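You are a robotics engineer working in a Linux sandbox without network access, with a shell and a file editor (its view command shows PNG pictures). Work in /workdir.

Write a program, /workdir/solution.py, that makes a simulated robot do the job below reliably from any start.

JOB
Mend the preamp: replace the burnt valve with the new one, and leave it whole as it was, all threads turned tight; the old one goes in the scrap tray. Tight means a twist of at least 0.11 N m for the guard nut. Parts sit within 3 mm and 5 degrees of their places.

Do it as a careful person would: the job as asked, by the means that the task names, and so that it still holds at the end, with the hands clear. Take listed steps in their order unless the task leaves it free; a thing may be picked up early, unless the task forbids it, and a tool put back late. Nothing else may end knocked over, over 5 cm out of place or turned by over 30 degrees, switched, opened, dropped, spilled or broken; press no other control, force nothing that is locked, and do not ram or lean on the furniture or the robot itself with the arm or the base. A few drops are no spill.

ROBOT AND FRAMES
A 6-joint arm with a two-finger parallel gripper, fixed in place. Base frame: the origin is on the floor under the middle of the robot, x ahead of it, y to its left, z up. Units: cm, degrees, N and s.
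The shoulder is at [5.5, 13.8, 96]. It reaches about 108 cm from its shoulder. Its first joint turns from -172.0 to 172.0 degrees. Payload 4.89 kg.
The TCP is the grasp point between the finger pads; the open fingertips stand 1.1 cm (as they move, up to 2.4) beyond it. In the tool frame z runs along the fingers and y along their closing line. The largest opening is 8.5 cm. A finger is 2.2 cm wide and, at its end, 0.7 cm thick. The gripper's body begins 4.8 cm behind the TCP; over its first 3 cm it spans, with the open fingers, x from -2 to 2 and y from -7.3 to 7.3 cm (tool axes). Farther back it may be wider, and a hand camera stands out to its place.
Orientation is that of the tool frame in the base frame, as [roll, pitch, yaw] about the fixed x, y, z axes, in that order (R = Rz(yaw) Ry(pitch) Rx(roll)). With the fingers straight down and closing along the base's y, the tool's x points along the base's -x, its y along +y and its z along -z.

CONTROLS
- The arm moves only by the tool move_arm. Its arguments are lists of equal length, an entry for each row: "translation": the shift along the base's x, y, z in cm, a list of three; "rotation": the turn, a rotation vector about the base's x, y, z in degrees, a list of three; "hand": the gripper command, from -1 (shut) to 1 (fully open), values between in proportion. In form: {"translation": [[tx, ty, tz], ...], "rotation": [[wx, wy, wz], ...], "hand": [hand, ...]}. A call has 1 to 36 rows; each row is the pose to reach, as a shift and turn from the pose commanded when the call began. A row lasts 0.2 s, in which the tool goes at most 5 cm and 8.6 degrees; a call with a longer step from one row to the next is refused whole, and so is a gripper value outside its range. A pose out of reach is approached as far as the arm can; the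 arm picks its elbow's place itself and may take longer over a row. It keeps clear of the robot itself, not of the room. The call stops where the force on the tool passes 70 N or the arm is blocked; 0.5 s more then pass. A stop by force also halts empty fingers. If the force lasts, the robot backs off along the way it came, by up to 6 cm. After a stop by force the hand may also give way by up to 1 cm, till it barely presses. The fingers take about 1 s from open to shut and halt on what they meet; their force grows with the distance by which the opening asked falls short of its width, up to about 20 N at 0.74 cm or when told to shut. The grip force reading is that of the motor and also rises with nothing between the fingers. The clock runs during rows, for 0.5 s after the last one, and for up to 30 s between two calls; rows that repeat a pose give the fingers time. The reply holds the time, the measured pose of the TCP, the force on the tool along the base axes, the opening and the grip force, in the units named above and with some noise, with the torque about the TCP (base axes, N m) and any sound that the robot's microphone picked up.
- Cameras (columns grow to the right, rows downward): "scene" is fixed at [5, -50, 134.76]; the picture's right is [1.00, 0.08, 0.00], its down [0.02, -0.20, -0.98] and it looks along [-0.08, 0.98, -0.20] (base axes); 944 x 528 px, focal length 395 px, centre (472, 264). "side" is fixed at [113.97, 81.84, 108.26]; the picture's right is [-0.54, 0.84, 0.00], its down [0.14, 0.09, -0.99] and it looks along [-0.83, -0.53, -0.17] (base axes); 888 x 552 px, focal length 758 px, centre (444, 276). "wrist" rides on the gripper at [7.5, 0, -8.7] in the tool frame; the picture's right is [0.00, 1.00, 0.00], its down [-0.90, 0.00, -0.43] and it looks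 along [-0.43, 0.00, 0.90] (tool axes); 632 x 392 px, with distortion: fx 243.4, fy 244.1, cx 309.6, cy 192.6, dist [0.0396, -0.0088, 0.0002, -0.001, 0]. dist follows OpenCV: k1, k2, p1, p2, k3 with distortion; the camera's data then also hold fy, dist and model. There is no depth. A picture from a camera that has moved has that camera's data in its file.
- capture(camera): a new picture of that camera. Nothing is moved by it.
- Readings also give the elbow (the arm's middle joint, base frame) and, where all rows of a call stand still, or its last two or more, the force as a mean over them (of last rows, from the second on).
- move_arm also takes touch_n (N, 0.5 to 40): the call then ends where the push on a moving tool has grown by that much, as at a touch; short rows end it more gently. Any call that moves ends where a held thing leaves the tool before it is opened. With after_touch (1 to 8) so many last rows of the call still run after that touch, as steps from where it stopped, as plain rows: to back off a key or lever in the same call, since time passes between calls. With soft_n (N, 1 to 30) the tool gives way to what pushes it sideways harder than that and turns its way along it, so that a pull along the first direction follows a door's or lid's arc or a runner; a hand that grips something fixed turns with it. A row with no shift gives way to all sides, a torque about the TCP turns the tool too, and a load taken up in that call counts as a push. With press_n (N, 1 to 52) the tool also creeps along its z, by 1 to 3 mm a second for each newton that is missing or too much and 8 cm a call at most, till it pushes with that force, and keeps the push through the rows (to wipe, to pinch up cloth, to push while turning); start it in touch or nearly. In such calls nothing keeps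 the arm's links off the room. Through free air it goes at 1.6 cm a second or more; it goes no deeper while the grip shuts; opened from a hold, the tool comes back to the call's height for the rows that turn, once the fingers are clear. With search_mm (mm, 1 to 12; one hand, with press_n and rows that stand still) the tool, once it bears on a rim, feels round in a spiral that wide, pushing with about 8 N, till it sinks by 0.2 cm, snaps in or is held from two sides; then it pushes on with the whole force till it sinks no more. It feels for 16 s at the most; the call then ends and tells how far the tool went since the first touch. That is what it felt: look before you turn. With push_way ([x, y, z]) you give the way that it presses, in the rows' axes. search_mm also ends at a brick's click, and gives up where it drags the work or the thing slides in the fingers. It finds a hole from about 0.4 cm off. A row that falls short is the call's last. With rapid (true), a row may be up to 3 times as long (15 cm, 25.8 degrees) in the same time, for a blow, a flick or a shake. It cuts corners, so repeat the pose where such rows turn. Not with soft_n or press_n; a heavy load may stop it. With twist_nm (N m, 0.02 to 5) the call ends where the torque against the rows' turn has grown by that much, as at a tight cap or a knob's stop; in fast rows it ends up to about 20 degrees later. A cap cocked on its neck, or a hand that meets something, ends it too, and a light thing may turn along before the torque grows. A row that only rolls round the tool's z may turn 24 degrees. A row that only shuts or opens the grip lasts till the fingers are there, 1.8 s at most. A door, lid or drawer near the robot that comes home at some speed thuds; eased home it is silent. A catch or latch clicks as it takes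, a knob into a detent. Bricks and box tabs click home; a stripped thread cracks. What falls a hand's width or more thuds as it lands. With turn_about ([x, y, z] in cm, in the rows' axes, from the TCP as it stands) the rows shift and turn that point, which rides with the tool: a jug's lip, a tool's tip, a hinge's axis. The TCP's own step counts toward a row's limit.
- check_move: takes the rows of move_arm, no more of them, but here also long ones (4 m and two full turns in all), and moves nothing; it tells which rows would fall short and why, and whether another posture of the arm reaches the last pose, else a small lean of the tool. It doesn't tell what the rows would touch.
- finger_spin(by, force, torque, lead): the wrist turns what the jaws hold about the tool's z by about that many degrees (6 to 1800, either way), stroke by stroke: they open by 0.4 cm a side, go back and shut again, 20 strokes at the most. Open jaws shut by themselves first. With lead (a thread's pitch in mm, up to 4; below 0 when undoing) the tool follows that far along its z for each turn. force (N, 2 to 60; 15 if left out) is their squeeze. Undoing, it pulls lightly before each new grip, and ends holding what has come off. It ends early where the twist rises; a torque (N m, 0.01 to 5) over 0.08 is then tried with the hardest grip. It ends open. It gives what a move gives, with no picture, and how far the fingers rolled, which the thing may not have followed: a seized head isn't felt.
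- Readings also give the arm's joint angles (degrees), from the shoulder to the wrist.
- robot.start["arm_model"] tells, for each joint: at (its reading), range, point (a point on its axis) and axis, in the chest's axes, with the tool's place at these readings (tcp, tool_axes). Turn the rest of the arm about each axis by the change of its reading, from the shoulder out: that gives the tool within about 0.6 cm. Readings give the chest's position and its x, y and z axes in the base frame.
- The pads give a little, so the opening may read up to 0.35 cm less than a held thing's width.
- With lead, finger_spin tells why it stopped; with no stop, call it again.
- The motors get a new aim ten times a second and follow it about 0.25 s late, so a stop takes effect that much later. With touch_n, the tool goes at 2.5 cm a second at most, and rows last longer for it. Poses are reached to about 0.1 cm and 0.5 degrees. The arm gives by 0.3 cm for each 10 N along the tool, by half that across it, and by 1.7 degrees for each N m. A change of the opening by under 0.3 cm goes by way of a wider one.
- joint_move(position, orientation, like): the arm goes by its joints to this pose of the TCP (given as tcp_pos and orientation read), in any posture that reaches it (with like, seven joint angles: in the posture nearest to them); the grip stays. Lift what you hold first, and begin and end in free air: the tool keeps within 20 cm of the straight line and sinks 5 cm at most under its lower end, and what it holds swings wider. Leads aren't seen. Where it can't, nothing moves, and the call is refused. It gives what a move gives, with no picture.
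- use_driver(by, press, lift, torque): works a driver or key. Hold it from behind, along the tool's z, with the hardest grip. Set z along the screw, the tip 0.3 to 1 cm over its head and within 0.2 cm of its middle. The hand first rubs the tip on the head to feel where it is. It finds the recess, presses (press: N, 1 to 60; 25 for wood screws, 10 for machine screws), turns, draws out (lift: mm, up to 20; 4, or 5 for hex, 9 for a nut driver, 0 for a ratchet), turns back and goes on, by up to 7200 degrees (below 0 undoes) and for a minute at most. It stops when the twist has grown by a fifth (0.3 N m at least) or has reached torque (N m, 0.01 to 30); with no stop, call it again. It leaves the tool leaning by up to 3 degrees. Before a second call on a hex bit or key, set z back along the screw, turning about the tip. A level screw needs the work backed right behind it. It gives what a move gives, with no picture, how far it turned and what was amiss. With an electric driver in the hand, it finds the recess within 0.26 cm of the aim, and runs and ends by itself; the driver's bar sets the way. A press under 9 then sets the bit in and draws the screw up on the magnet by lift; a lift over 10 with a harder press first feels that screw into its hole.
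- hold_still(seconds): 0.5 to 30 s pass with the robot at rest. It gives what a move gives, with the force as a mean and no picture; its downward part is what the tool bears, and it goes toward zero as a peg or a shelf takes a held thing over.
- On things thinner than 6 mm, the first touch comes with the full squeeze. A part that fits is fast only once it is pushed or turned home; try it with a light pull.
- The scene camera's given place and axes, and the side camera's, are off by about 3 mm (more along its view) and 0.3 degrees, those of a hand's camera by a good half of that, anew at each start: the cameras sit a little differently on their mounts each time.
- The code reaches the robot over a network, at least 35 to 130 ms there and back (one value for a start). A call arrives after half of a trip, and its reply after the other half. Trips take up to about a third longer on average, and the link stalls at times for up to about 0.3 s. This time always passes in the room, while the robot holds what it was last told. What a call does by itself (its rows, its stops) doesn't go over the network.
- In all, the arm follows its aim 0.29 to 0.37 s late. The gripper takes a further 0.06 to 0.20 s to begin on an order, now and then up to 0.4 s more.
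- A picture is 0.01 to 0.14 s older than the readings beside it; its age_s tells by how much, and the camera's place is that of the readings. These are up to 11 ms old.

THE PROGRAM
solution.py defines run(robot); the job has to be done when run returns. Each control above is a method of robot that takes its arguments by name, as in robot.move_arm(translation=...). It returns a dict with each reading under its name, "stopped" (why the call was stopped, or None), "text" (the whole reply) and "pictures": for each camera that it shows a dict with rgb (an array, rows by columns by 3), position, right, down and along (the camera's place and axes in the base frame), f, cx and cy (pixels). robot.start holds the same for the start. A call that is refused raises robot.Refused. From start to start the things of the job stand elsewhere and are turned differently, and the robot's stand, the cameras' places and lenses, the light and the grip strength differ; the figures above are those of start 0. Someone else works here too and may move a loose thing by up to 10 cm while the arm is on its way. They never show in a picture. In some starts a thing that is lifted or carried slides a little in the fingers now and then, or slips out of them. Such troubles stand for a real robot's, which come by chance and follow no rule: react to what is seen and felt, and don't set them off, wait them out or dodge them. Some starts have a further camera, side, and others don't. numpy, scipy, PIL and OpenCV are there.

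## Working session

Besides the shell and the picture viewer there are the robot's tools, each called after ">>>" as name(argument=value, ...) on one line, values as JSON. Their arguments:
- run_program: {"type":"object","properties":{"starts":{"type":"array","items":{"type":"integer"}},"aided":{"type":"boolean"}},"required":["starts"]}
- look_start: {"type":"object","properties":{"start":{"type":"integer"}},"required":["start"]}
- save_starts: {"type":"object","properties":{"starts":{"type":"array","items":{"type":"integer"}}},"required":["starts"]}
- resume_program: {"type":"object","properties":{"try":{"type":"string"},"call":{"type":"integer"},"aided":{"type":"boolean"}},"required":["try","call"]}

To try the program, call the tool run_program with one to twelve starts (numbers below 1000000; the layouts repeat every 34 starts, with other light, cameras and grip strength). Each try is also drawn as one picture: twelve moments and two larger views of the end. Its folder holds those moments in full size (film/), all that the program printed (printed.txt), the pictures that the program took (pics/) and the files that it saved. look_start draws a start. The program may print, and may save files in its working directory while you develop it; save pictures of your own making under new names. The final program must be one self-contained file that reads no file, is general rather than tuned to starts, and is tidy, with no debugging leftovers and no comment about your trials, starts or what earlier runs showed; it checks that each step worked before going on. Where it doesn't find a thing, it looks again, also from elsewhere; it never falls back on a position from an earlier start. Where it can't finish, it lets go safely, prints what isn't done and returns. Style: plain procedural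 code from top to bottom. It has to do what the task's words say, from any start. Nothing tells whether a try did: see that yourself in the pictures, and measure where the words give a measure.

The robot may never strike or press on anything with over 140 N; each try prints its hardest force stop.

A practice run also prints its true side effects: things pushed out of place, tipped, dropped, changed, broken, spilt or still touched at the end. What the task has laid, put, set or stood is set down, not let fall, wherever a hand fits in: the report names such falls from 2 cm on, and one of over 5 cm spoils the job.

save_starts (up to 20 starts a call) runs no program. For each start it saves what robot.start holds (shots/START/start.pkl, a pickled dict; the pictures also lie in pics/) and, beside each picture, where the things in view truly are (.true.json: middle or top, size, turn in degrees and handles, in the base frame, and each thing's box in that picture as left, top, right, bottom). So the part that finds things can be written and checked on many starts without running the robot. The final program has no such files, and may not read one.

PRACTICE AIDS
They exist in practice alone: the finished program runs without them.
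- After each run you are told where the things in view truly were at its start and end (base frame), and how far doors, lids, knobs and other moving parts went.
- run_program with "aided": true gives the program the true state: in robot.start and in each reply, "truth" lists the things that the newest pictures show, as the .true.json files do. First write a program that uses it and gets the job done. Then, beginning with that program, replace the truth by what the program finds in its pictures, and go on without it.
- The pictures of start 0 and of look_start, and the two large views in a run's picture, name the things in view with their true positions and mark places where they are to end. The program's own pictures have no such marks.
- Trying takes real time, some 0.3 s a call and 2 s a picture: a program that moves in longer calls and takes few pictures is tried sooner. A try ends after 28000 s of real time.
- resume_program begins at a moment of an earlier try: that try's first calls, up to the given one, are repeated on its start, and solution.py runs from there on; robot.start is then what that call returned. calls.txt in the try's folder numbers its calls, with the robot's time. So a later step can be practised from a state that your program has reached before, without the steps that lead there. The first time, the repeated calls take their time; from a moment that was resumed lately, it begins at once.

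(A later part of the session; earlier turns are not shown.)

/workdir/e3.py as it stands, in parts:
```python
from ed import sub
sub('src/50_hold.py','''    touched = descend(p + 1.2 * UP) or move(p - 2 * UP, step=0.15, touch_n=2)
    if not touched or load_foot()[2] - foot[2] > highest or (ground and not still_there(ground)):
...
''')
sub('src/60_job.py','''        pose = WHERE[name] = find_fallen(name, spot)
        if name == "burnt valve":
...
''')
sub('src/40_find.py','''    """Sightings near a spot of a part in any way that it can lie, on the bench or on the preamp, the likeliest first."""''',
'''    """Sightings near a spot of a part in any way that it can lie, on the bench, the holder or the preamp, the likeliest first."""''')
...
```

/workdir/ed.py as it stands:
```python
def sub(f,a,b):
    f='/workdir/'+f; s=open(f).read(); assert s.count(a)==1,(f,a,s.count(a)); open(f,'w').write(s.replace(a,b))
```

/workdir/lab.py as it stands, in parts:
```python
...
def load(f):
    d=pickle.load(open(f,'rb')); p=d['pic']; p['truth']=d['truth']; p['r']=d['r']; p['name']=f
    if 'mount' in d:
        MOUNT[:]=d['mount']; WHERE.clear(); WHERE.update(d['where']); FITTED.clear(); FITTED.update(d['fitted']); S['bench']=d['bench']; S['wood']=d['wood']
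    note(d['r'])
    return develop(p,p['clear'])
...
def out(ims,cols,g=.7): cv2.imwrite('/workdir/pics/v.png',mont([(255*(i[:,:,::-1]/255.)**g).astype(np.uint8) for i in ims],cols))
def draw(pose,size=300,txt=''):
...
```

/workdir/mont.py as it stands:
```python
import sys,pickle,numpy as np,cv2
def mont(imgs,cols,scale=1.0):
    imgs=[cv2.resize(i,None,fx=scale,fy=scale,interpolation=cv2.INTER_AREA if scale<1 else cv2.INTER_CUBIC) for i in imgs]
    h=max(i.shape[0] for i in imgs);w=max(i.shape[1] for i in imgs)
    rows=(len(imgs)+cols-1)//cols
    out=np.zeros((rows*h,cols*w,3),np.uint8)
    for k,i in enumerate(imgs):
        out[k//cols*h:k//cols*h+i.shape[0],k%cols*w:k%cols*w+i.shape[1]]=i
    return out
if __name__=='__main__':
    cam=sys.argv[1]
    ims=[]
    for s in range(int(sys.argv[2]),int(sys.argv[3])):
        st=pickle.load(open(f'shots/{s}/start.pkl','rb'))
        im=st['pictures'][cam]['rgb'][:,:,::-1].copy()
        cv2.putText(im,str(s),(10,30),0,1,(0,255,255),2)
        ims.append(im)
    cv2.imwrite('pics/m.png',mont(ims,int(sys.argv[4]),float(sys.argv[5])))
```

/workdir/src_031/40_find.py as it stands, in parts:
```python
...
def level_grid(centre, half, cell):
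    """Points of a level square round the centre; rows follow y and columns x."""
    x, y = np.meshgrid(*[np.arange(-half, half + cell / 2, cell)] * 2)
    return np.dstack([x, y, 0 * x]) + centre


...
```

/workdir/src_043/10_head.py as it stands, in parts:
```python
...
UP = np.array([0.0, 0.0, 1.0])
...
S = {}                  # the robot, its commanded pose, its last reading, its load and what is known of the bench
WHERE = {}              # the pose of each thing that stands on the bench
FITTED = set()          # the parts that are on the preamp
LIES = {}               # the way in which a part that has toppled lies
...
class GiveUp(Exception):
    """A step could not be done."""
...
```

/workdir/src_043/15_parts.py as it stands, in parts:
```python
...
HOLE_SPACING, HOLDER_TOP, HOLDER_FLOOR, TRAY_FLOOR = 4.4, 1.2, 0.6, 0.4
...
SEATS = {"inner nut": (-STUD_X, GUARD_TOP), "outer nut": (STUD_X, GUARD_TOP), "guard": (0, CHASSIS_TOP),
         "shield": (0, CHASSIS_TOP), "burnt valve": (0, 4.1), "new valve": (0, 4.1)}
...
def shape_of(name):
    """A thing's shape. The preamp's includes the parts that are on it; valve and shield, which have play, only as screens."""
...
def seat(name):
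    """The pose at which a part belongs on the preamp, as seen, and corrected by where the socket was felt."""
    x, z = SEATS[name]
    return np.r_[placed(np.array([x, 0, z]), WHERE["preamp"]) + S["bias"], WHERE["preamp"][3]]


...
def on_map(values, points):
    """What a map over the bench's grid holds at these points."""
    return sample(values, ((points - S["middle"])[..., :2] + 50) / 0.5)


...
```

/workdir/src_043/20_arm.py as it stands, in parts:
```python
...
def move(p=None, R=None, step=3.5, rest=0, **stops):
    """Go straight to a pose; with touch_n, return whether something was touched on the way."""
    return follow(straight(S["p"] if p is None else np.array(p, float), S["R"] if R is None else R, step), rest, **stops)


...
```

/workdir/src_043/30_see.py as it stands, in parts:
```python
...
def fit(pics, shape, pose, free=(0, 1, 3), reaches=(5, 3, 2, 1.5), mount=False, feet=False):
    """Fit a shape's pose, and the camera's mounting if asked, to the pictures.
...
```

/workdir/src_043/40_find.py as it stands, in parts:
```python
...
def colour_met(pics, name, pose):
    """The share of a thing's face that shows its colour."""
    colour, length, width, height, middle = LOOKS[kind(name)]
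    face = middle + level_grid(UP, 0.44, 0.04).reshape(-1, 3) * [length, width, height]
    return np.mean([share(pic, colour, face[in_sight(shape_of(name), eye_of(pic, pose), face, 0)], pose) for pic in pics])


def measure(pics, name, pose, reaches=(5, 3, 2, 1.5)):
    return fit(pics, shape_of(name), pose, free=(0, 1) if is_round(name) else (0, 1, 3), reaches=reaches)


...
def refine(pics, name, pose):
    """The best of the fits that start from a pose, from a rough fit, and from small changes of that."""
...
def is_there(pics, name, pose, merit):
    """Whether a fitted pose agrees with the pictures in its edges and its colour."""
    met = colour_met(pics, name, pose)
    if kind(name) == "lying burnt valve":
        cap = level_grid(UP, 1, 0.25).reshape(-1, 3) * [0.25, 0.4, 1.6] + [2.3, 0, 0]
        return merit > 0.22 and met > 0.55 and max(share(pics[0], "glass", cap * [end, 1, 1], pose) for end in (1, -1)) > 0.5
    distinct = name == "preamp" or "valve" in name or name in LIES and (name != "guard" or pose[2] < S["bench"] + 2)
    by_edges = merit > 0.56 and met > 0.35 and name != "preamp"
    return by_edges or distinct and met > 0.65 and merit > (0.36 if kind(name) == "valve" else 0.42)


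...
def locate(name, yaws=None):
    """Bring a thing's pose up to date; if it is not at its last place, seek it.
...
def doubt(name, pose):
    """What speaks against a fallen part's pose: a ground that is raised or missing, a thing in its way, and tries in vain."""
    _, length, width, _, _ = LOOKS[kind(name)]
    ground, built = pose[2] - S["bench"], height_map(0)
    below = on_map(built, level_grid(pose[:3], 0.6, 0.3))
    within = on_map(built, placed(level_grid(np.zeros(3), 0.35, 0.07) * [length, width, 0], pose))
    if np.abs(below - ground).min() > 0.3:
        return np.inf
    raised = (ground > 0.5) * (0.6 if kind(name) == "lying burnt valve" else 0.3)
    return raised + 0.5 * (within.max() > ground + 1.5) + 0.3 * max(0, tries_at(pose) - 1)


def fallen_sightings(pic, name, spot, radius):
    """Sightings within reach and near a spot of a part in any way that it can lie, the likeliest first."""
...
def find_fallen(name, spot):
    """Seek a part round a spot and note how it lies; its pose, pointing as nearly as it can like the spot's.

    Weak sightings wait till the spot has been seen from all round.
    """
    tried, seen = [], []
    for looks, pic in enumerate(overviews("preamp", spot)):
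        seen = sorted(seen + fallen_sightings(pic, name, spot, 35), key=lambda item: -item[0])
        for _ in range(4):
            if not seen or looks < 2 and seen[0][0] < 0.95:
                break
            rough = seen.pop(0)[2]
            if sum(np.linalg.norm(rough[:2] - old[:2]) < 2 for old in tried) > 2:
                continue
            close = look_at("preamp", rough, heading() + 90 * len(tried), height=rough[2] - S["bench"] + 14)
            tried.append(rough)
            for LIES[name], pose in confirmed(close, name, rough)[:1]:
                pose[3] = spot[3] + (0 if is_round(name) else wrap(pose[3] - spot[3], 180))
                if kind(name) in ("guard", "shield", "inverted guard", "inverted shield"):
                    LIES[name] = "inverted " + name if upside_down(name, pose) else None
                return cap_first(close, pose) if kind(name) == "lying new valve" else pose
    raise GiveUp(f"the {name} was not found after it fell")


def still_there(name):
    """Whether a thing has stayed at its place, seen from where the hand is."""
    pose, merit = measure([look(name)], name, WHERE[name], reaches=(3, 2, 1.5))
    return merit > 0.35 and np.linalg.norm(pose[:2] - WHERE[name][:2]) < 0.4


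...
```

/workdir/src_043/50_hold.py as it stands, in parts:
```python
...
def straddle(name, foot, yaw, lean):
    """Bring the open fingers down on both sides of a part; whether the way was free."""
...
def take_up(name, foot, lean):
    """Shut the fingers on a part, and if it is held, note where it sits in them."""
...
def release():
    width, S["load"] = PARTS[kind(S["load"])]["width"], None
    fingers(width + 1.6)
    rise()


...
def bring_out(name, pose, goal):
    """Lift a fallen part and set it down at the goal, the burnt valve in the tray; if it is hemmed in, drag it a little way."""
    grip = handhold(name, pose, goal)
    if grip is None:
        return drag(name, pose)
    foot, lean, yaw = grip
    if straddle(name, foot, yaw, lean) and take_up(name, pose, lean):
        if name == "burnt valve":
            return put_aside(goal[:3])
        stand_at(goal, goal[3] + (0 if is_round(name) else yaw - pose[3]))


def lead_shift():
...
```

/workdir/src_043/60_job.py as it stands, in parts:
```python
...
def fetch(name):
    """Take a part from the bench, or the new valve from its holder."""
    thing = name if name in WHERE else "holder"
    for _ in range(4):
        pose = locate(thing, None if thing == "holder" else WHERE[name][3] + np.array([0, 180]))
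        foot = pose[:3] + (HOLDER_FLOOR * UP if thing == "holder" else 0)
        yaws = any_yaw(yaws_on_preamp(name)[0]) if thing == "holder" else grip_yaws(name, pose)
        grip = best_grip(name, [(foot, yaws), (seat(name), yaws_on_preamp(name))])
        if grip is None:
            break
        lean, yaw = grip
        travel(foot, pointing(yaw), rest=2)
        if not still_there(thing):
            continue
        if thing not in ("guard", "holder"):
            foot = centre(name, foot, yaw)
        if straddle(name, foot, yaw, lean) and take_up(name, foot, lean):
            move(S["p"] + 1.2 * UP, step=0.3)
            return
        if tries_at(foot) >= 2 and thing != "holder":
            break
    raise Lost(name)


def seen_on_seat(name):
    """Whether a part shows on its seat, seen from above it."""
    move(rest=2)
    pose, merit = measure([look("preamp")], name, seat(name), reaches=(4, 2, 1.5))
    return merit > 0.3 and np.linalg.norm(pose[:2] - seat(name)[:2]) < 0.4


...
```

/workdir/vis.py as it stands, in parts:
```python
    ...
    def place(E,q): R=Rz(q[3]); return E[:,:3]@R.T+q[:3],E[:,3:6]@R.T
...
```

View /workdir/pics/v.png

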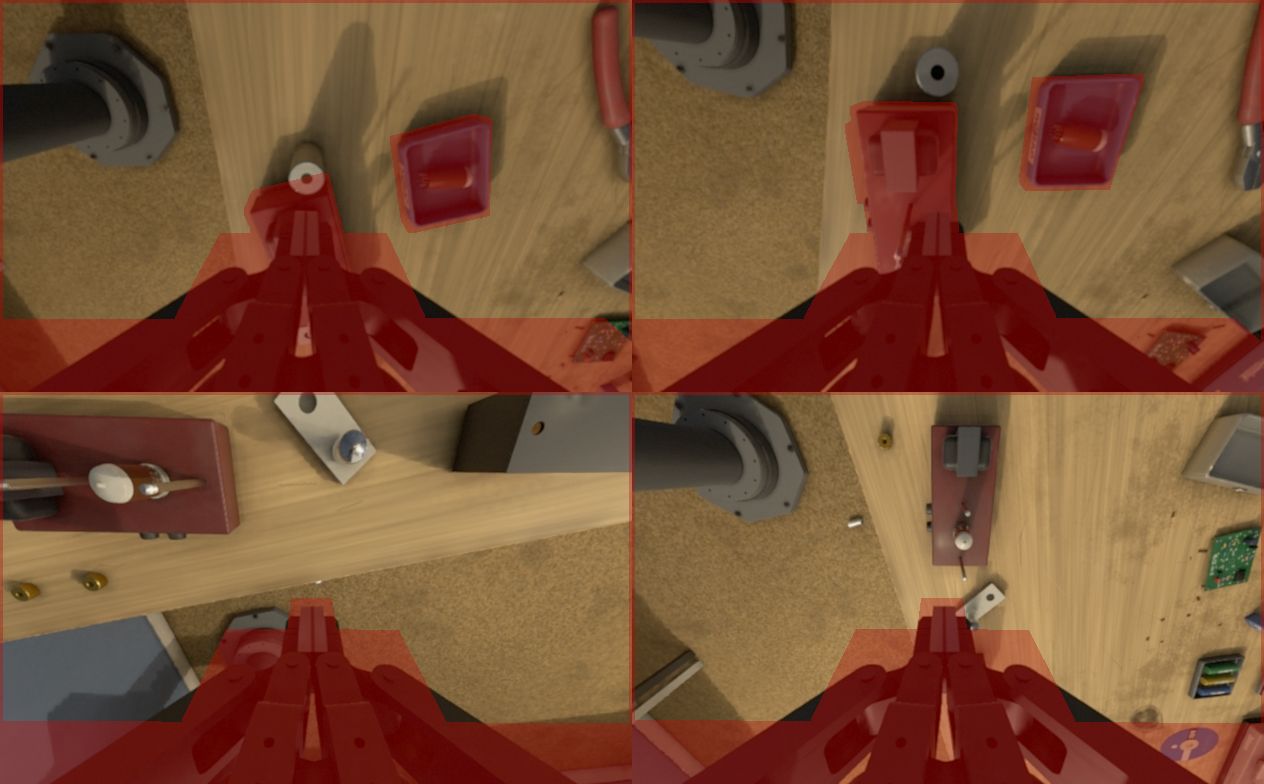

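```bash
cd /workdir && awk '$1>1190 && $1<1212' runs/043_start103/log.txt | cut -c1-200; cat > t44.py <<'E'
from lab import *
ims=[]
for f in ['runs/043_start103/088_shield.pkl','runs/043_start103/089_shield.pkl','runs/043_start103/090_shield.pkl','runs/043_start103/084_preamp.pkl']:
    p=load(f); im=p['rgb'].copy(); im[p['clear']==0]=im[p['clear']==0]*0.6+np.array([60,0,0]); ims.append(im); print(p['r']['opening'], WHERE)
out(ims,2)
E
python3 t44.py | head -3
```

```text
 1191.2       pic 087_preamp 
 1191.2         refine preamp [-0.06  0.03  0.   -0.23] 0.91
 1191.2         share red 1.0 334
 1191.2         share red 0.97 326
 1191.2     is_there [pic pic] preamp [ 72.75  50.68  75.98 -63.35] 0.91 -> True
 1191.2   inspect preamp -> [ 72.75  50.68  75.98 -63.35]
 1191.2 locate preamp -> [ 72.8   50.65  75.98 -63.12]
 1197.1       pic 088_shield 
 1197.1         refine shield [ 0.02 -0.    0.    0.  ] 0.47
 1197.1         share steel 0.77 529
 1197.1     is_there [pic] shield [84.27 20.41 75.98 66.14] 0.47 -> False
 1197.1   inspect shield -> None
 1199.6       pic 089_shield 
 1201.9       pic 090_shield 
 1201.9         refine shield [0.19 0.03 0.   0.  ] 0.53
 1201.9         share steel 0.75 529
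 1201.9     is_there [pic] shield [84.37 20.45 75.98  0.  ] 0.53 -> False
 1201.9   inspect shield -> None
 1206.2       pic 091_shield 
 1210.2       pic 092_shield 
 1210.2         refine shield [0.08 0.01 0.   0.  ] 0.54
 1210.2         share steel 0.76 529
 1210.2     is_there [pic] shield [84.35 20.46 75.98  0.  ] 0.54 -> False
 1210.2   inspect shield -> None
8.5 {'preamp': array([ 72.803,  50.652,  75.98 , -63.115]), 'holder': array([76.772, 33.884, 75.98 , 41.792]), 'tray': array([ 51.348,  51.1  ,  75.98 , 127.846]), 'outer nut': array([ 74.042,  40.173,  75.98 , 168.001]), 'inner nut': array([ 52.206,  65.694,  75.98 , 179.899]), 'guard': array([ 63.788,  39.678,  75.98 , -62.685]), 'shield': array([84.258, 20.414, 75.98 , 66.144])}
8.5 {'preamp': array([ 72.803,  50.652,  75.98 , -63.115]), 'holder': array([76.772, 33.884, 75.98 , 41.792]), 'tray': array([ 51.348,  51.1  ,  75.98 , 127.846]), 'outer nut': array([ 74.042,  40.173,  75.98 , 168.001]), 'inner nut': array([ 52.206,  65.694,  75.98 , 179.899]), 'guard': array([ 63.788,  39.678,  75.98 , -62.685]), 'shield': array([84.258, 20.414, 75.98 , 66.144])}
8.5 {'preamp': array([ 72.803,  50.652,  75.98 , -63.115]), 'holder': array([76.772, 33.884, 75.98 , 41.792]), 'tray': array([ 51.348,  51.1  ,  75.98 , 127.846]), 'outer nut': array([ 74.042,  40.173,  75.98 , 168.001]), 'inner nut': array([ 52.206,  65.694,  75.98 , 179.899]), 'guard': array([ 63.788,  39.678,  75.98 , -62.685]), 'shield': array([84.258, 20.414, 75.98 , 66.144])}
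```

View /workdir/pics/v.png

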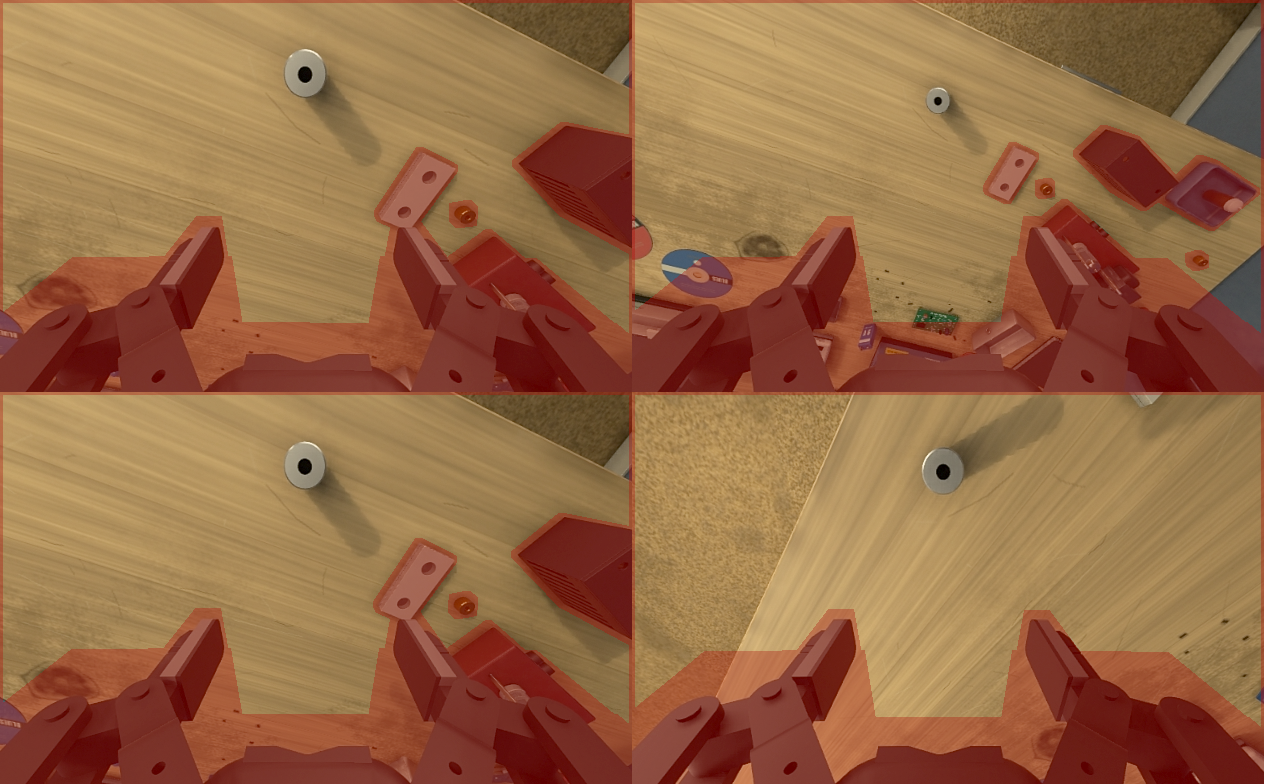

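```bash
cd /workdir && cat > t44.py <<'E'
from lab import *
ims=[]
for f in ['runs/043_start103/088_shield.pkl','runs/043_start103/090_shield.pkl','runs/043_start103/084_preamp.pkl','runs/043_start138/086_shield.pkl']:
    p=load(f); 
    pose,m=refine([p],'shield',WHERE.get('shield',np.array([84.26,20.41,75.98,0]))); pose,m=measure([p],'shield',pose,reaches=(1.5,)); ims+=draw(pose,400,f'{m:.2f}')
    found,left=S['dbg']; print(m, left.round(1), found[0][4].round(1))
    print(fit([p],shape_of('shield'),pose,free=(0,1,2)))
out(ims,4)
E
python3 t44.py; grep -h "is_there.*\] shield" runs/04[01]_*/log.txt runs/03[56]_*/log.txt | awk '{print $(NF-2)}' | sort -n | tr '\n' ' '
```

```text
0.4737087712930805 [-0.7 -0.9 -0.9 -0.9 -0.9 -1.  -1.1 -1.1 -1.  -1.3 -1.2 -1.4 -1.2  0.1  0.1  0.1 -0.  -0.1  0.3 -0.1 -0.3 -0.2  0.1 -0.1 -1.  -1.1 -1.1 -1.1 -1.  -1.  -1.  -1.  -0.9
 -1.  -0.9 -0.9  0.5  0.3  0.1  0.1 -0.2 -0.2 -0.2 -0.1  0.   0.3  0.4  0.4] [1. 1. 1. 1. 1. 1. 1. 1. 1. 1. 1. 1. 1. 1. 1. 1. 1. 1. 1. 1. 1. 1. 1. 1. 1. 1. 1. 1. 1. 1. 1. 1. 1. 1. 1. 1. 1. 1. 1. 1. 1. 1. 1. 1. 1. 1. 1. 1.]
(array([84.262, 20.385, 75.474, 66.144]), np.float64(0.8323727797354046))
0.4582583271959653 [-1.1 -0.8 -0.9 -0.9 -0.8 -0.9 -0.8 -1.  -1.1 -0.9 -1.2 -1.3 -1.   0.2  0.1  0.1  0.   0.  -0.2 -0.1 -0.5  0.1  0.  -0.  -1.2 -1.2 -1.2 -1.1 -1.1 -1.1 -1.  -1.1 -0.9
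 -1.  -1.  -0.9  0.5  0.3  0.3 -0.1 -0.1 -0.2 -0.1 -0.3 -0.1  0.3  0.2  0.3] [1. 1. 1. 1. 1. 1. 1. 1. 1. 1. 1. 1. 1. 1. 1. 1. 1. 1. 1. 1. 1. 1. 1. 1. 1. 1. 1. 1. 1. 1. 1. 1. 1. 1. 1. 1. 1. 1. 1. 1. 1. 1. 1. 1. 1. 1. 1. 1.]
(array([84.26 , 20.408, 75.434, 66.144]), np.float64(0.8539324882240075))
0.7876141892520164 [ 0.3  0.4 -1.   0.6  0.6  0.8 -0.7 -0.7 -0.5 -0.4 -0.4 -0.5 -0.7 -0.6 -0.6 -0.7 -0.9 -1.1 -0.9  0.4  0.4  0.3  0.2  0.   0.1  0.1  0.1 -0.1 -0.1 -0.2 -0.1  0.  -0.6
 -1.5 -1.5  0.2 -0.2  0.2  0.5  0.7  0.7  0.4  0.2 -0.2 -0.4 -0.5 -0.3 -0.3] [1. 1. 1. 1. 1. 1. 1. 1. 1. 1. 1. 1. 1. 1. 1. 1. 1. 1. 1. 1. 1. 1. 1. 1. 1. 1. 1. 1. 1. 1. 1. 1. 1. 1. 1. 1. 1. 1. 1. 1. 1. 1. 1. 1. 1. 1. 1. 1.]
(array([84.231, 20.398, 75.607,  0.   ]), np.float64(0.7876141892520164))
0.8713351823494792 [-0.8 -0.4 -0.2 -0.2  0.   0.3  0.3 -0.6 -0.5 -0.4 -0.5 -0.3 -0.2 -0.2 -0.1  0.1 -0.3 -0.4 -0.4 -0.5 -0.8 -0.6 -0.7 -0.9 -0.1 -0.5 -0.2  0.2  0.2  0.4  0.1  0.2 -0.4
 -0.9 -1.1 -1.3 -0.5 -0.2  0.2  0.4  0.6  0.7  0.5  0.2  0.  -0.2 -0.4 -0.5] [1. 1. 1. 1. 1. 1. 1. 1. 1. 1. 1. 1. 1. 1. 1. 1. 1. 1. 1. 1. 1. 1. 1. 1. 1. 1. 1. 1. 1. 1. 1. 1. 1. 1. 1. 1. 1. 1. 1. 1. 1. 1. 1. 1. 1. 1. 1. 1.]
(array([ 50.487,  54.74 ,  75.658, -30.9  ]), np.float64(0.9157935235509027))
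0.64 0.71 0.71 0.73 0.75 0.75 0.75 0.75 0.77 0.77 0.77 0.79 0.79 0.79 0.79 0.79 0.79 0.81 0.81 0.81 0.81 0.81 0.81 0.83 0.83 0.83 0.83 0.85 0.85 0.85 0.85 0.85 0.85 0.85 0.85 0.85 0.85 0.85 0.85 0.85 0.87 0.87 0.87 0.88 0.88 0.88 0.88 0.88 0.88 0.89 0.89 0.89 0.89 0.89 0.90 0.90 0.90 0.90 0.90 0.90 0.90 0.91 0.92 0.92 0.92 0.92 0.92 0.92 0.92 0.92 0.92 0.92 0.92 0.92 0.94 
```

View /workdir/pics/v.png

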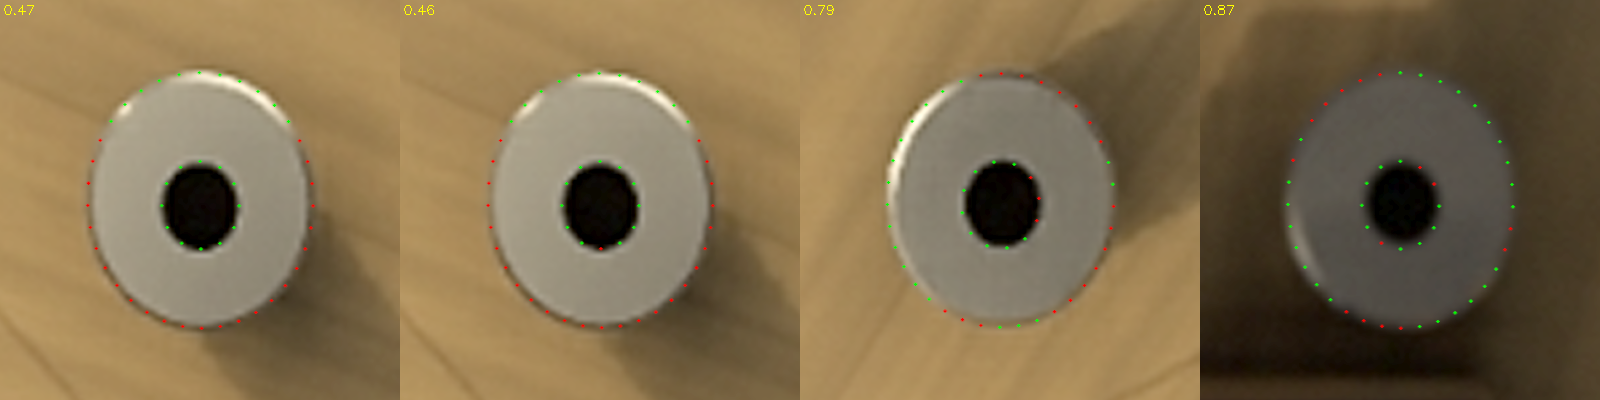

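```bash
cd /workdir && cat > t45.py <<'E'
import glob,re,collections,numpy as np
D=collections.defaultdict(list)
for f in sorted(glob.glob('runs/03[4-9]_*/log.txt')+glob.glob('runs/04*/log.txt')):
    L=open(f).read().split('\n')
    for i,l in enumerate(L):
        m=re.search(r'is_there \[.*?\] ([a-z ]+) \[.*\] ([\d.]+) -> (\w+)',l)
        if m and any('inspect' in x for x in L[i+1:i+2]):
            sh=[float(x.split()[3]) for x in L[i-3:i] if ' share ' in x]
            D[m.group(1).split()[-1]].append((float(m.group(2)),sh[-1] if sh else -1,m.group(3),f[5:-8],l.split()[0]))
        m=re.search(r'measure ([a-z ]+) \[(.*)\] ([\d.]+)',l)
        if m: D[('ST' if 'still' in L[i+1] else 'SEAT')+m.group(1).split()[-1]].append((float(m.group(3)),np.hypot(*map(float,m.group(2).split()[:2])),L[i+1].split()[-1],f[5:-8],l.split()[0]))
for k,v in D.items():
    t=[x for x in v if x[2]=='True']; fl=[x for x in v if x[2]!='True']
    print(k,len(t),'merit',sorted(x[0] for x in t)[:8],'second',np.round(sorted((x[1] for x in t),reverse=k[0]=='S')[:6],2))
    print('    false',len(fl),[(x[0],round(x[1],2),x[3][2:]) for x in sorted(fl,reverse=True) if '103' not in x[3] and '138' not in x[3]][:14])
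E
python3 t45.py
```

```text
holder 147 merit [0.88, 0.88, 0.89, 0.9, 0.9, 0.91, 0.91, 0.91] second [0.74 0.76 0.77 0.77 0.77 0.77]
    false 0 []
tray 277 merit [0.63, 0.64, 0.65, 0.65, 0.66, 0.67, 0.67, 0.69] second [0.58 0.66 0.66 0.66 0.68 0.69]
    false 0 []
preamp 715 merit [0.51, 0.55, 0.55, 0.56, 0.56, 0.57, 0.57, 0.57] second [0.52 0.6  0.67 0.69 0.7  0.71]
    false 1 [(0.06, 0.37, '3_start120')]
STtray 58 merit [0.63, 0.63, 0.68, 0.7, 0.7, 0.71, 0.73, 0.74] second [0.2  0.19 0.19 0.18 0.15 0.15]
    false 4 [(0.31, np.float64(0.21), '4_start3'), (0.0, np.float64(0.0), '4_start8'), (0.0, np.float64(0.0), '4_start8'), (0.0, np.float64(0.0), '4_start8')]
STholder 75 merit [0.92, 0.92, 0.93, 0.93, 0.94, 0.94, 0.94, 0.94] second [0.12 0.11 0.11 0.09 0.09 0.09]
    false 0 []
nut 220 merit [0.61, 0.61, 0.62, 0.62, 0.62, 0.63, 0.63, 0.63] second [0.8  0.82 0.83 0.83 0.83 0.83]
    false 18 [(0.46, 0.63, '3_start108'), (0.33, 0.43, '0_start13'), (0.31, 0.45, '9_start13'), (0.3, 0.44, '9_start13'), (0.29, 0.43, '0_start13'), (0.14, 0.02, '3_start120'), (0.14, 0.0, '3_start139'), (0.11, 0.01, '3_start120'), (0.1, 0.0, '3_start120'), (0.05, 0.0, '3_start120'), (0.05, 0.0, '3_start108'), (0.04, 0.0, '6_start83'), (0.03, 0.0, '3_start139'), (0.03, 0.0, '9_start13')]
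guard 148 merit [0.56, 0.56, 0.56, 0.57, 0.57, 0.57, 0.58, 0.58] second [0.63 0.63 0.64 0.64 0.65 0.65]
    false 16 [(0.56, 0.64, '2_start108'), (0.55, 0.65, '2_start108'), (0.55, 0.65, '2_start108'), (0.54, 0.65, '2_start108'), (0.54, 0.64, '2_start108'), (0.53, 0.74, '2_start108'), (0.53, 0.65, '2_start108'), (0.53, 0.59, '2_start108'), (0.28, 0.49, '2_start108'), (0.27, 0.69, '2_start108'), (0.26, 0.68, '2_start108'), (0.26, 0.5, '2_start108'), (0.22, 0.66, '2_start108'), (0.15, 0.04, '2_start107')]
STpreamp 276 merit [0.36, 0.41, 0.42, 0.43, 0.43, 0.43, 0.43, 0.43] second [0.33 0.29 0.29 0.25 0.18 0.16]
    false 3 [(0.3, np.float64(0.11), '6_start83'), (0.0, np.float64(0.0), '1_start110'), (0.0, np.float64(0.0), '6_start76')]
valve 12 merit [0.42, 0.44, 0.44, 0.44, 0.44, 0.44, 0.44, 0.47] second [0.75 0.76 0.76 0.77 0.77 0.78]
    false 15 [(0.42, 0.77, '2_start118'), (0.42, 0.76, '2_start118'), (0.42, 0.76, '4_start3'), (0.42, 0.76, '4_start3'), (0.41, 0.77, '2_start118'), (0.41, 0.75, '4_start3'), (0.39, 0.77, '4_start3'), (0.38, 0.77, '2_start118'), (0.37, 0.78, '2_start118'), (0.28, 0.35, '4_start3'), (0.21, 0.43, '2_start118'), (0.21, 0.0, '4_start3'), (0.2, 0.08, '2_start118'), (0.11, 0.16, '2_start118')]
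STvalve 11 merit [0.63, 0.67, 0.67, 0.68, 0.7, 0.7, 0.71, 0.75] second [0.28 0.26 0.26 0.23 0.22 0.22]
    false 0 []
SEATvalve 60 merit [0.3, 0.37, 0.42, 0.44, 0.45, 0.47, 0.47, 0.47] second [0.35 0.32 0.23 0.22 0.2  0.19]
    false 0 []
shield 160 merit [0.58, 0.62, 0.64, 0.68, 0.71, 0.71, 0.72, 0.73] second [0.74 0.75 0.75 0.75 0.75 0.75]
    false 22 []
STshield 73 merit [0.61, 0.63, 0.64, 0.67, 0.67, 0.69, 0.7, 0.71] second [0.15 0.14 0.13 0.13 0.12 0.1 ]
    false 32 []
SEATshield 58 merit [0.75, 0.78, 0.78, 0.79, 0.81, 0.82, 0.82, 0.82] second [0.23 0.22 0.22 0.21 0.21 0.19]
    false 0 []
STguard 82 merit [0.42, 0.47, 0.49, 0.5, 0.51, 0.54, 0.54, 0.54] second [0.33 0.33 0.32 0.2  0.15 0.15]
    false 5 [(0.32, np.float64(0.05), '2_start108'), (0.29, np.float64(0.05), '2_start108'), (0.28, np.float64(0.09), '2_start108'), (0.28, np.float64(0.06), '2_start108'), (0.28, np.float64(0.02), '2_start108')]
SEATguard 53 merit [0.43, 0.45, 0.47, 0.5, 0.51, 0.52, 0.53, 0.54] second [0.16 0.16 0.15 0.14 0.13 0.13]
    false 0 []
STnut 111 merit [0.44, 0.45, 0.46, 0.47, 0.47, 0.48, 0.49, 0.5] second [0.12 0.12 0.11 0.1  0.1  0.09]
    false 0 []
```

```bash
cd /workdir && cat > e44.py <<'E'
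from ed import sub
sub('src/40_find.py','''    """Whether a fitted pose agrees with the pictures in its edges and its colour."""
    met = colour_met(pics, name, pose)
''','''    """Whether a fitted pose agrees with the pictures in its edges and its colour; less is asked at a thing's known place."""
    met = colour_met(pics, name, pose)
    if name in WHERE and np.linalg.norm(pose[:2] - WHERE[name][:2]) < 0.8 and merit > 0.36 and met > 0.58:
        return True
''')
sub('src/40_find.py','''    distinct = name == "preamp" or "valve" in name or name in LIES and (name != "guard" or pose[2] < S["bench"] + 2)
''','''    distinct = name in ("preamp", "shield") or "valve" in name or name in LIES and (name != "guard" or pose[2] < S["bench"] + 2)
''')
sub('src/40_find.py','''    """What speaks against a fallen part's pose: a ground that is raised or missing, a thing in its way, and tries in vain."""
''','''    """What speaks against a fallen part's pose: another part or thing there, a raised or missing ground, and tries in vain."""
''')
sub('src/40_find.py','''    if np.abs(below - ground).min() > 0.3:
        return np.inf
''','''    others = [seat(part) for part in FITTED] + [WHERE[part] for part in WHERE if part in SEATS]
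    if np.abs(below - ground).min() > 0.3 or any(np.linalg.norm(pose[:3] - other[:3]) < 1.3 for other in others):
        return np.inf
    if name in ("shield", "guard") and abs(ground - HOLDER_TOP) < 0.3:
        return np.inf
''')
sub('src/50_hold.py','''    if straddle(name, foot, yaw, lean) and take_up(name, pose, lean):
        if name == "burnt valve":
''','''    if straddle(name, foot, yaw, lean) and take_up(name, pose, lean):
        if move(S["p"] + 1.2 * UP, step=0.3, touch_n=10):
            release()
            raise GiveUp(f"the {name} is caught")
        if name == "burnt valve":
''')
sub('src/60_job.py','''    for _ in range(4):
        pose = locate(thing''','''    for attempt in range(5):
        pose = locate(thing''')
sub('src/60_job.py','''        if not still_there(thing):
            continue
''','''        if attempt < 2 and not still_there(thing):
            continue
''')
sub('src/60_job.py','''    return merit > 0.3 and np.linalg.norm(pose[:2] - seat(name)[:2]) < 0.4''','''    return merit > 0.25 and np.linalg.norm(pose[:2] - seat(name)[:2]) < 0.45''')
E
python3 e44.py; python3 fl.py runs/043_start139 runs/043_start109| cut -c1-200 | head -70; cat t39.py | head -60
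```

```text
##### runs/043_start139
   282.0 !!! DROP outer nut at [17.18 -0.89 0.39]
        TRUE [([71.4, 39.5, 87.1], -33.0, 0), ([88.4, 27.6, 76.6], 122.0, 0)]
   293.4 find_fallen [88.37 27.62 75.99 165.7 ]
   293.4 retrieve outer nut ->
   631.1 !!! DROP shield at [-1.53 1.13 12.48]
   671.1 retrieve shield ->
   699.1 !!! DROP burnt valve at [0.11 -0.11 12.91]
   719.5 take_up False
   724.2 in_tray -> False
        TRUE [([69.8, 37.3, 80.9], -55.0, 90)]
   749.5 find_fallen [74.64 36.87 79.89 -32.4 ]
   786.5 take_up False
   786.5 bring_out
        TRUE [([69.8, 37.3, 80.9], -55.0, 90)]
   812.4 find_fallen [74.62 36.82 79.89 -32.4 ]
   834.0 drag
        TRUE [([69.7, 37.3, 80.9], -56.0, 90)]
   918.5 find_fallen [76.11 22.91 79.89 -32.4 ]
   942.2 take_up False
   942.2 bring_out
        TRUE []
   998.7 find_fallen [76.06 22.91 79.89 -32.4 ]
   1022.1 take_up False
   1022.1 bring_out
        TRUE []
   1253.2 find_fallen [75.57 21.58 75.99 -32.4 ]
   1253.2 !!! GiveUp there is no way to get at the burnt valve
   1262.7 in_tray -> False
        TRUE []
   1412.1 find_fallen [68.42 37.03 75.99 -52.4 ]
   1434.0 drag
   1434.0 bring_out
        TRUE [([70.0, 27.6, 77.1], -127.0, 90)]
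   1550.9 find_fallen [70.28 27.43 75.99 -37.59]
   1587.8 bring_out
   1587.8 retrieve burnt valve ->
   1897.2 !!! DROP inner nut at [-4.84 -1.26 12.49]
   1924.7 take_up False
        TRUE [([68.2, 38.7, 80.5], -45.0, 0), ([88.4, 27.6, 76.6], 122.0, 0)]
   1933.0 find_fallen [88.31 27.58 77.19 -1.2 ]
   1949.5 work_place inner nut [88.31 27.58 77.19 -1.2 ] -> [86.87 13.07 75.99 -120.22]
   1971.7 take_up False
   1971.7 bring_out
        TRUE [([68.2, 38.7, 80.5], -45.0, 0), ([88.4, 27.6, 76.6], 122.0, 0)]
   1981.9 find_fallen [88.29 27.62 77.19 -1.2 ]
   2006.3 take_up False
   2006.3 bring_out
        TRUE [([68.2, 38.7, 80.5], -45.0, 0), ([88.4, 27.6, 76.6], 122.0, 0)]
   2015.9 find_fallen [88.31 27.65 77.19 -1.2 ]
   2036.7 drag
        TRUE [([68.2, 38.7, 80.5], -45.0, 0), ([88.4, 27.6, 76.6], 122.0, 0)]
   2050.7 find_fallen [88.31 27.61 77.19 -1.2 ]
   2071.7 drag
        TRUE [([68.2, 38.7, 80.5], -45.0, 0), ([88.4, 27.6, 76.6], 122.0, 0)]
   2099.4 find_fallen [88.56 27.77 75.99 16.68]
   2125.1 drag
        TRUE [([68.2, 38.7, 80.5], -45.0, 0), ([91.6, 28.2, 76.6], 122.0, 0)]
   2134.0 find_fallen [91.49 28.32 75.99 16.68]
   2134.0 retrieve inner nut ->
        TRUE [([68.2, 38.7, 80.5], -45.0, 0), ([71.4, 39.5, 87.1], 125.0, 0)]
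   2619.3 find_fallen [71.33 39.52 86.49 165.7 ]
   2633.7 work_place outer nut [71.33 39.52 86.49 165.7 ] -> [86.87 13.07 75.99 -120.22]
        TRUE [([68.2, 38.7, 80.5], -45.0, 0), ([71.4, 39.4, 87.1], 125.0, 0)]
   2660.3 find_fallen [71.34 39.47 86.49 147.3 ]
   2677.8 work_place outer nut [71.34 39.47 86.49 147.3 ] -> [87.37 13.57 75.99 -119.87]
        TRUE [([68.2, 38.7, 80.5], -45.0, 0), ([71.4, 39.4, 87.1], 126.0, 0)]
   2705.4 find_fallen [68.17 38.61 79.89 231.71]
   2723.2 work_place outer nut [68.17 38.61 79.89 231.71] -> [87.87 28.57 75.99 -89.64]
   2723.2 !!! GiveUp there is no way to get at the outer nut
from lab import *
import sys,lab
idx=pickle.load(open('fallen_idx.pk','rb'))
ims=[]; seen={}
for f,name,t in idx:
    if name=='new valve' and t['tilt']<20 and '042' not in f or ('nut' in name or 'guard' in name)!=(sys.argv[1]=='a'): continue
    key=(f.split('/')[1],tuple(t['centre']))
    seen[key]=seen.get(key,0)+1
    if seen[key]>(6 if '039' in f else 1): continue
    p=load(f); d=pickle.load(open(f,'rb')); S['middle']=WHERE['preamp'][:3]; WHERE.pop(name,None)
    S['was bare']=np.unpackbits(d['bare'])[:201*201].reshape(201,201).astype(np.float32) if 'bare' in d and len(d['bare'])>100 else np.ones((201,201),np.float32)
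    c=np.array(t['centre']); r=confirmed(p,name,c)
    if not r and c[2]>81.5 and 'valve' not in name: continue
    if not r: print(f,name,t['tilt'],c,'none'); continue
    LIES[name],pose=r[0]; e=np.linalg.norm(pose[:2]-c[:2]); lying=(LIES[name] or '')[:2] in ('ly','up')
    if e>.3 or lying!=(45<t['tilt']<135): print(f,name,t['tilt'],LIES[name],round(e,2),pose[2],flush=True)
```

```bash
cd /workdir && cat > e45.py <<'E'
from ed import sub
sub('src/40_find.py','''    below = on_map(built, level_grid(pose[:3], 0.6, 0.3))
''','''    borne = on_map(np.float32(np.abs(built - ground) < 0.3), level_grid(pose[:3], 0.6, 0.3)).max() > 0.5
''')
sub('src/40_find.py','''    if np.abs(below - ground).min() > 0.3 or any(np.linalg.norm(pose[:3] - other[:3]) < 1.3 for other in others):
        return np.inf
    if name in ("shield", "guard") and abs(ground - HOLDER_TOP) < 0.3:
        return np.inf
''','''    taken = any(np.linalg.norm((pose - other)[:2]) < 1.3 and abs(pose[2] - other[2]) < 3 for other in others)
    if taken or not borne or name in ("shield", "guard") and abs(ground - HOLDER_TOP) < 0.3:
        return np.inf
''')
E
python3 e45.py; cat > t46.py <<'E'
from lab import *
import sys
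for run,name,lo,hi in [('139','burnt valve',720,1000),('139','inner nut',1925,1935),('140','outer nut',287,296),('120','inner nut',1255,1264),('141','shield',622,650)]:
    for f in sorted(glob.glob(f'runs/043_start{run}/*_preamp.pkl')):
        d=pickle.load(open(f,'rb'))
        if not lo<d['r']['t']<hi: continue
        p=load(f); S['middle']=WHERE['preamp'][:3]; WHERE.pop(name,None)
        S['was bare']=np.unpackbits(d['bare'])[:201*201].reshape(201,201).astype(np.float32)
        r=fallen_sightings(p,name,WHERE['preamp'],35)
        print(f[8:],d['r']['t'],[f'{s:.2f} {w} {q.round(1)}' for s,w,q in r[:3]],[t['centre'] for t in p['truth'] if t['name'].split()[-1]==name.split()[-1]],flush=True)
E
timeout 400 python3 t46.py | cut -c1-260
```

```text
_start139/037_preamp.pkl 727.4 ['1.28 None [74.  37.7 79.9  0. ]', '0.88 lying burnt valve [ 75.1  33.8  79.9 147. ]', '0.76 lying burnt valve [ 78.1  38.4  79.9 150.7]'] [[76.8, 22.8, 79.2], [69.8, 37.3, 80.9]]
_start139/038_preamp.pkl 734.2 ['1.26 None [74.1 37.2 79.9  0. ]', '0.88 None [60.  45.6 76.   0. ]', '0.87 lying burnt valve [ 78.2  38.2  79.9 150.1]'] [[76.8, 22.8, 79.2], [69.8, 37.3, 80.9]]
_start139/039_preamp.pkl 744.0 ['0.91 lying burnt valve [ 75.3  33.8  79.9 147.3]', '0.64 lying burnt valve [ 63.4  40.5  76.  147.4]', '0.52 lying burnt valve [78.7 37.3 79.9 56.6]'] [[76.8, 22.8, 79.2], [69.8, 37.3, 80.9]]
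_start139/040_preamp.pkl 749.5 ['0.85 None [74.6 36.8 79.9  0. ]', '0.56 None [59.4 46.3 76.   0. ]', '0.41 lying burnt valve [ 77.5  36.9  79.9 148.1]'] [[76.8, 22.8, 79.2], [69.8, 37.3, 80.9]]
_start139/042_preamp.pkl 788.5 ['0.88 lying burnt valve [ 75.1  33.7  79.9 147. ]', '0.81 None [75.1 24.3 76.   0. ]', '0.71 lying burnt valve [ 74.6  64.6  76.  165.5]'] [[76.8, 22.8, 79.2], [69.8, 37.3, 80.9]]
_start139/043_preamp.pkl 796.1 ['0.86 lying burnt valve [ 78.2  38.1  79.9 150.7]', '0.53 lying burnt valve [76.9 64.1 76.  -0.6]', '0.53 None [79.2 27.8 77.2  0. ]'] [[76.8, 22.8, 79.2], [69.8, 37.3, 80.9]]
_start139/044_preamp.pkl 806.6 ['0.88 lying burnt valve [ 75.3  33.8  79.9 148. ]', '0.67 lying burnt valve [ 63.4  40.6  76.  147.5]', '0.55 lying burnt valve [ 78.2  38.3  79.9 145.6]'] [[76.8, 22.8, 79.2], [69.8, 37.3, 80.9]]
_start139/045_preamp.pkl 812.4 ['0.86 None [74.5 36.8 79.9  0. ]', '0.36 lying burnt valve [ 75.3  33.5  79.9 147.2]', '0.34 lying burnt valve [ 63.1  41.1  76.  147.1]'] [[76.8, 22.8, 79.2], [69.8, 37.3, 80.9]]
_start139/046_preamp.pkl 835.9 ['0.89 lying burnt valve [ 75.4  33.8  79.9 147.6]', '0.65 lying burnt valve [ 63.4  40.6  76.  148. ]', '0.52 lying burnt valve [78.7 37.3 79.9 58. ]'] [[76.8, 22.8, 79.2], [69.7, 37.3, 80.9]]
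_start139/047_preamp.pkl 843.0 ['0.87 lying burnt valve [ 75.1  33.8  79.9 146.2]', '0.40 None [75.3 24.2 76.   0. ]', '-0.00 lying burnt valve [ 65.3  38.1  76.  137.3]'] [[76.8, 22.8, 79.2], [69.7, 37.3, 80.9]]
_start139/048_preamp.pkl 852.9 ['1.33 None [74.7 37.2 79.9  0. ]', '1.01 None [63.7 48.8 76.   0. ]', '0.98 lying burnt valve [ 70.9  66.7  76.  161.9]'] [[76.8, 22.8, 79.2], [69.7, 37.3, 80.9]]
_start139/049_preamp.pkl 858.9 ['0.77 lying burnt valve [ 70.5  67.   76.  162.9]', '0.57 lying burnt valve [76.7 65.2 76.   0.6]', '0.57 None [54.6 38.2 76.   0. ]'] [[76.8, 22.8, 79.2]]
_start139/050_preamp.pkl 869.8 ['0.76 lying burnt valve [ 78.1  41.7  76.  150. ]', '0.43 None [58.9 58.9 76.   0. ]'] [[76.8, 22.8, 79.2], [69.7, 37.3, 80.9]]
_start139/051_preamp.pkl 878.2 ['0.94 lying burnt valve [ 71.   66.8  76.  153.6]', '0.86 None [74.5 36.8 79.9  0. ]', '0.59 lying burnt valve [ 78.2  38.   79.9 150.1]'] [[76.8, 22.8, 79.2], [69.7, 37.3, 80.9]]
_start139/052_preamp.pkl 884.8 ['0.90 None [74.5 36.8 79.9  0. ]', '0.70 lying burnt valve [ 75.6  39.7  79.9 146.9]', '0.55 lying burnt valve [ 78.2  38.1  79.9 149.4]'] [[76.8, 22.8, 79.2], [69.7, 37.3, 80.9]]
_start139/053_preamp.pkl 896.0 ['1.44 None [73.1 37.8 79.9  0. ]', '0.97 lying burnt valve [76.8 65.8 76.  -1.1]', '0.90 lying burnt valve [ 70.6  67.   76.  161.7]'] [[76.8, 22.8, 79.2], [69.7, 37.3, 80.9]]
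_start139/054_preamp.pkl 904.5 ['0.71 None [68.3 46.7 79.9  0. ]', '0.20 None [48.1 58.5 76.   0. ]'] [[76.8, 22.8, 79.2], [69.7, 37.3, 80.9]]
_start139/055_preamp.pkl 910.1 ['0.81 lying burnt valve [ 78.   38.3  79.9 149.7]', '0.70 None [75.3 24.7 76.   0. ]', '0.70 None [83.5 62.2 76.   0. ]'] [[76.8, 22.8, 79.2], [69.7, 37.3, 80.9]]
_start139/056_preamp.pkl 918.5 ['0.71 lying burnt valve [ 65.3  38.7  79.9 147.2]', '0.29 None [67.9 37.8 79.9  0. ]', '-0.08 lying burnt valve [ 68.   36.8  76.  135.1]'] [[76.8, 22.8, 79.2], [69.7, 37.3, 80.9]]
_start139/058_preamp.pkl 944.1 ['0.29 lying burnt valve [76.1 37.8 79.9 79.5]', '0.23 lying burnt valve [ 77.4  40.4  76.  140.7]', '0.16 lying burnt valve [ 79.8  38.9  76.  139.9]'] [[76.8, 22.8, 79.2]]
_start139/059_preamp.pkl 950.9 ['1.17 None [74.4 35.5 79.9  0. ]', '0.82 lying burnt valve [ 64.8  39.2  79.9 146.2]', '0.57 lying burnt valve [ 71.7  44.3  76.  147.1]'] [[76.8, 22.8, 79.2], [69.7, 37.3, 80.9]]
_start139/060_preamp.pkl 960.5 ['0.60 None [55.2 36.8 76.   0. ]', '0.02 lying burnt valve [ 75.8  32.9  79.9 145.4]'] [[76.8, 22.8, 79.2], [69.7, 37.3, 80.9]]
_start139/061_preamp.pkl 965.7 ['0.77 None [74.2 24.9 76.   0. ]', '0.61 lying burnt valve [75.7 34.1 79.9 57.3]', '0.49 lying burnt valve [77.7 32.9 76.  57.4]'] [[76.8, 22.8, 79.2], [69.7, 37.3, 80.9]]
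_start139/062_preamp.pkl 971.1 ['1.00 None [76.4 28.5 76.   0. ]', '0.91 lying burnt valve [ 72.4  41.   79.9 147.3]', '0.62 lying burnt valve [ 76.1  42.1  76.  147.1]'] [[76.8, 22.8, 79.2], [69.7, 37.3, 80.9]]
_start139/063_preamp.pkl 979.5 ['1.16 lying burnt valve [ 71.1  66.6  76.  161.2]', '0.82 None [63.3 45.1 76.   0. ]', '0.71 lying burnt valve [ 76.8  65.1  76.  160.4]'] [[76.8, 22.8, 79.2], [69.7, 37.3, 80.9]]
_start139/064_preamp.pkl 985.0 ['1.01 lying burnt valve [78.2 37.7 79.9 57. ]', '0.75 None [83.  62.6 76.   0. ]', '0.21 lying burnt valve [80.  36.6 76.  57.1]'] [[76.8, 22.8, 79.2]]
_start139/065_preamp.pkl 992.8 ['1.32 None [73.1 37.8 79.9  0. ]', '0.94 None [76.9 29.  76.   0. ]', '0.91 lying burnt valve [ 70.6  66.9  76.  161.1]'] [[76.8, 22.8, 79.2], [69.7, 37.3, 80.9]]
_start139/066_preamp.pkl 998.7 ['1.01 None [74.3 34.8 79.9  0. ]', '0.79 lying burnt valve [ 65.2  38.8  79.9 146.7]', '0.68 lying burnt valve [61.7 42.4 76.  59. ]'] [[76.8, 22.8, 79.2], [69.7, 37.3, 80.9]]
_start139/167_preamp.pkl 1926.6 ['0.97 None [68.2 38.8 79.9  0. ]', '0.73 lying nut [68.3 38.9 79.9 47. ]'] [[68.2, 38.7, 80.5], [88.4, 27.6, 76.6]]
_start139/168_preamp.pkl 1933.0 [] [[68.2, 38.7, 80.5], [88.4, 27.6, 76.6]]
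_start140/017_preamp.pkl 290.9 ['1.39 None [67.1 44.1 86.5  0. ]', '1.05 lying nut [66.9 44.  86.5 48. ]', '0.37 None [67.  43.6 79.9  0. ]'] [[68.6, 45.9, 87.1], [67.1, 44.2, 87.1]]
_start140/018_preamp.pkl 295.9 ['1.40 None [67.1 44.1 86.5  0. ]', '1.14 lying nut [67.  44.  86.5 47.8]', '0.38 lying nut [66.3 43.6 79.9 52.7]'] [[68.6, 45.9, 87.1], [67.1, 44.2, 87.1]]
_start120/073_preamp.pkl 1257.3 ['1.01 lying nut [62.8 60.8 79.9 18.6]', '0.88 None [62.7 61.4 79.9  0. ]', '0.69 lying nut [62.1 61.9 76.  29.7]'] []
_start120/074_preamp.pkl 1263.5 ['0.99 None [62.7 61.4 79.9  0. ]', '0.81 lying nut [62.7 61.4 79.9 40.9]'] []
_start141/030_preamp.pkl 623.5 ['0.79 None [81.5 27.9 76.   0. ]', '0.79 inverted shield [81.5 27.9 76.   0. ]', '-0.05 lying shield [81.9 28.5 76.  91.1]'] [[46.6, 1.5, 1.5]]
_start141/031_preamp.pkl 630.5 ['0.88 None [80.6 27.  76.   0. ]', '0.88 inverted shield [80.6 27.  76.   0. ]'] [[46.6, 1.5, 1.5]]
_start141/032_preamp.pkl 640.9 ['0.28 None [81.1 27.3 76.   0. ]', '0.28 inverted shield [81.1 27.3 76.   0. ]'] [[46.6, 1.5, 1.5]]
_start141/033_preamp.pkl 648.0 [] [[46.6, 1.5, 1.5]]
```

```bash
cd /workdir && cat > e46.py <<'E'
from ed import sub
sub('src/40_find.py','''    others = [seat(part) for part in FITTED] + ''','''    others = [seat(part) for part in FITTED | {"new valve"}] + ''')
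E
python3 e46.py; ./mk.sh && rm -rf src_044 && cp -r src src_044
```

```text
(no output)
```

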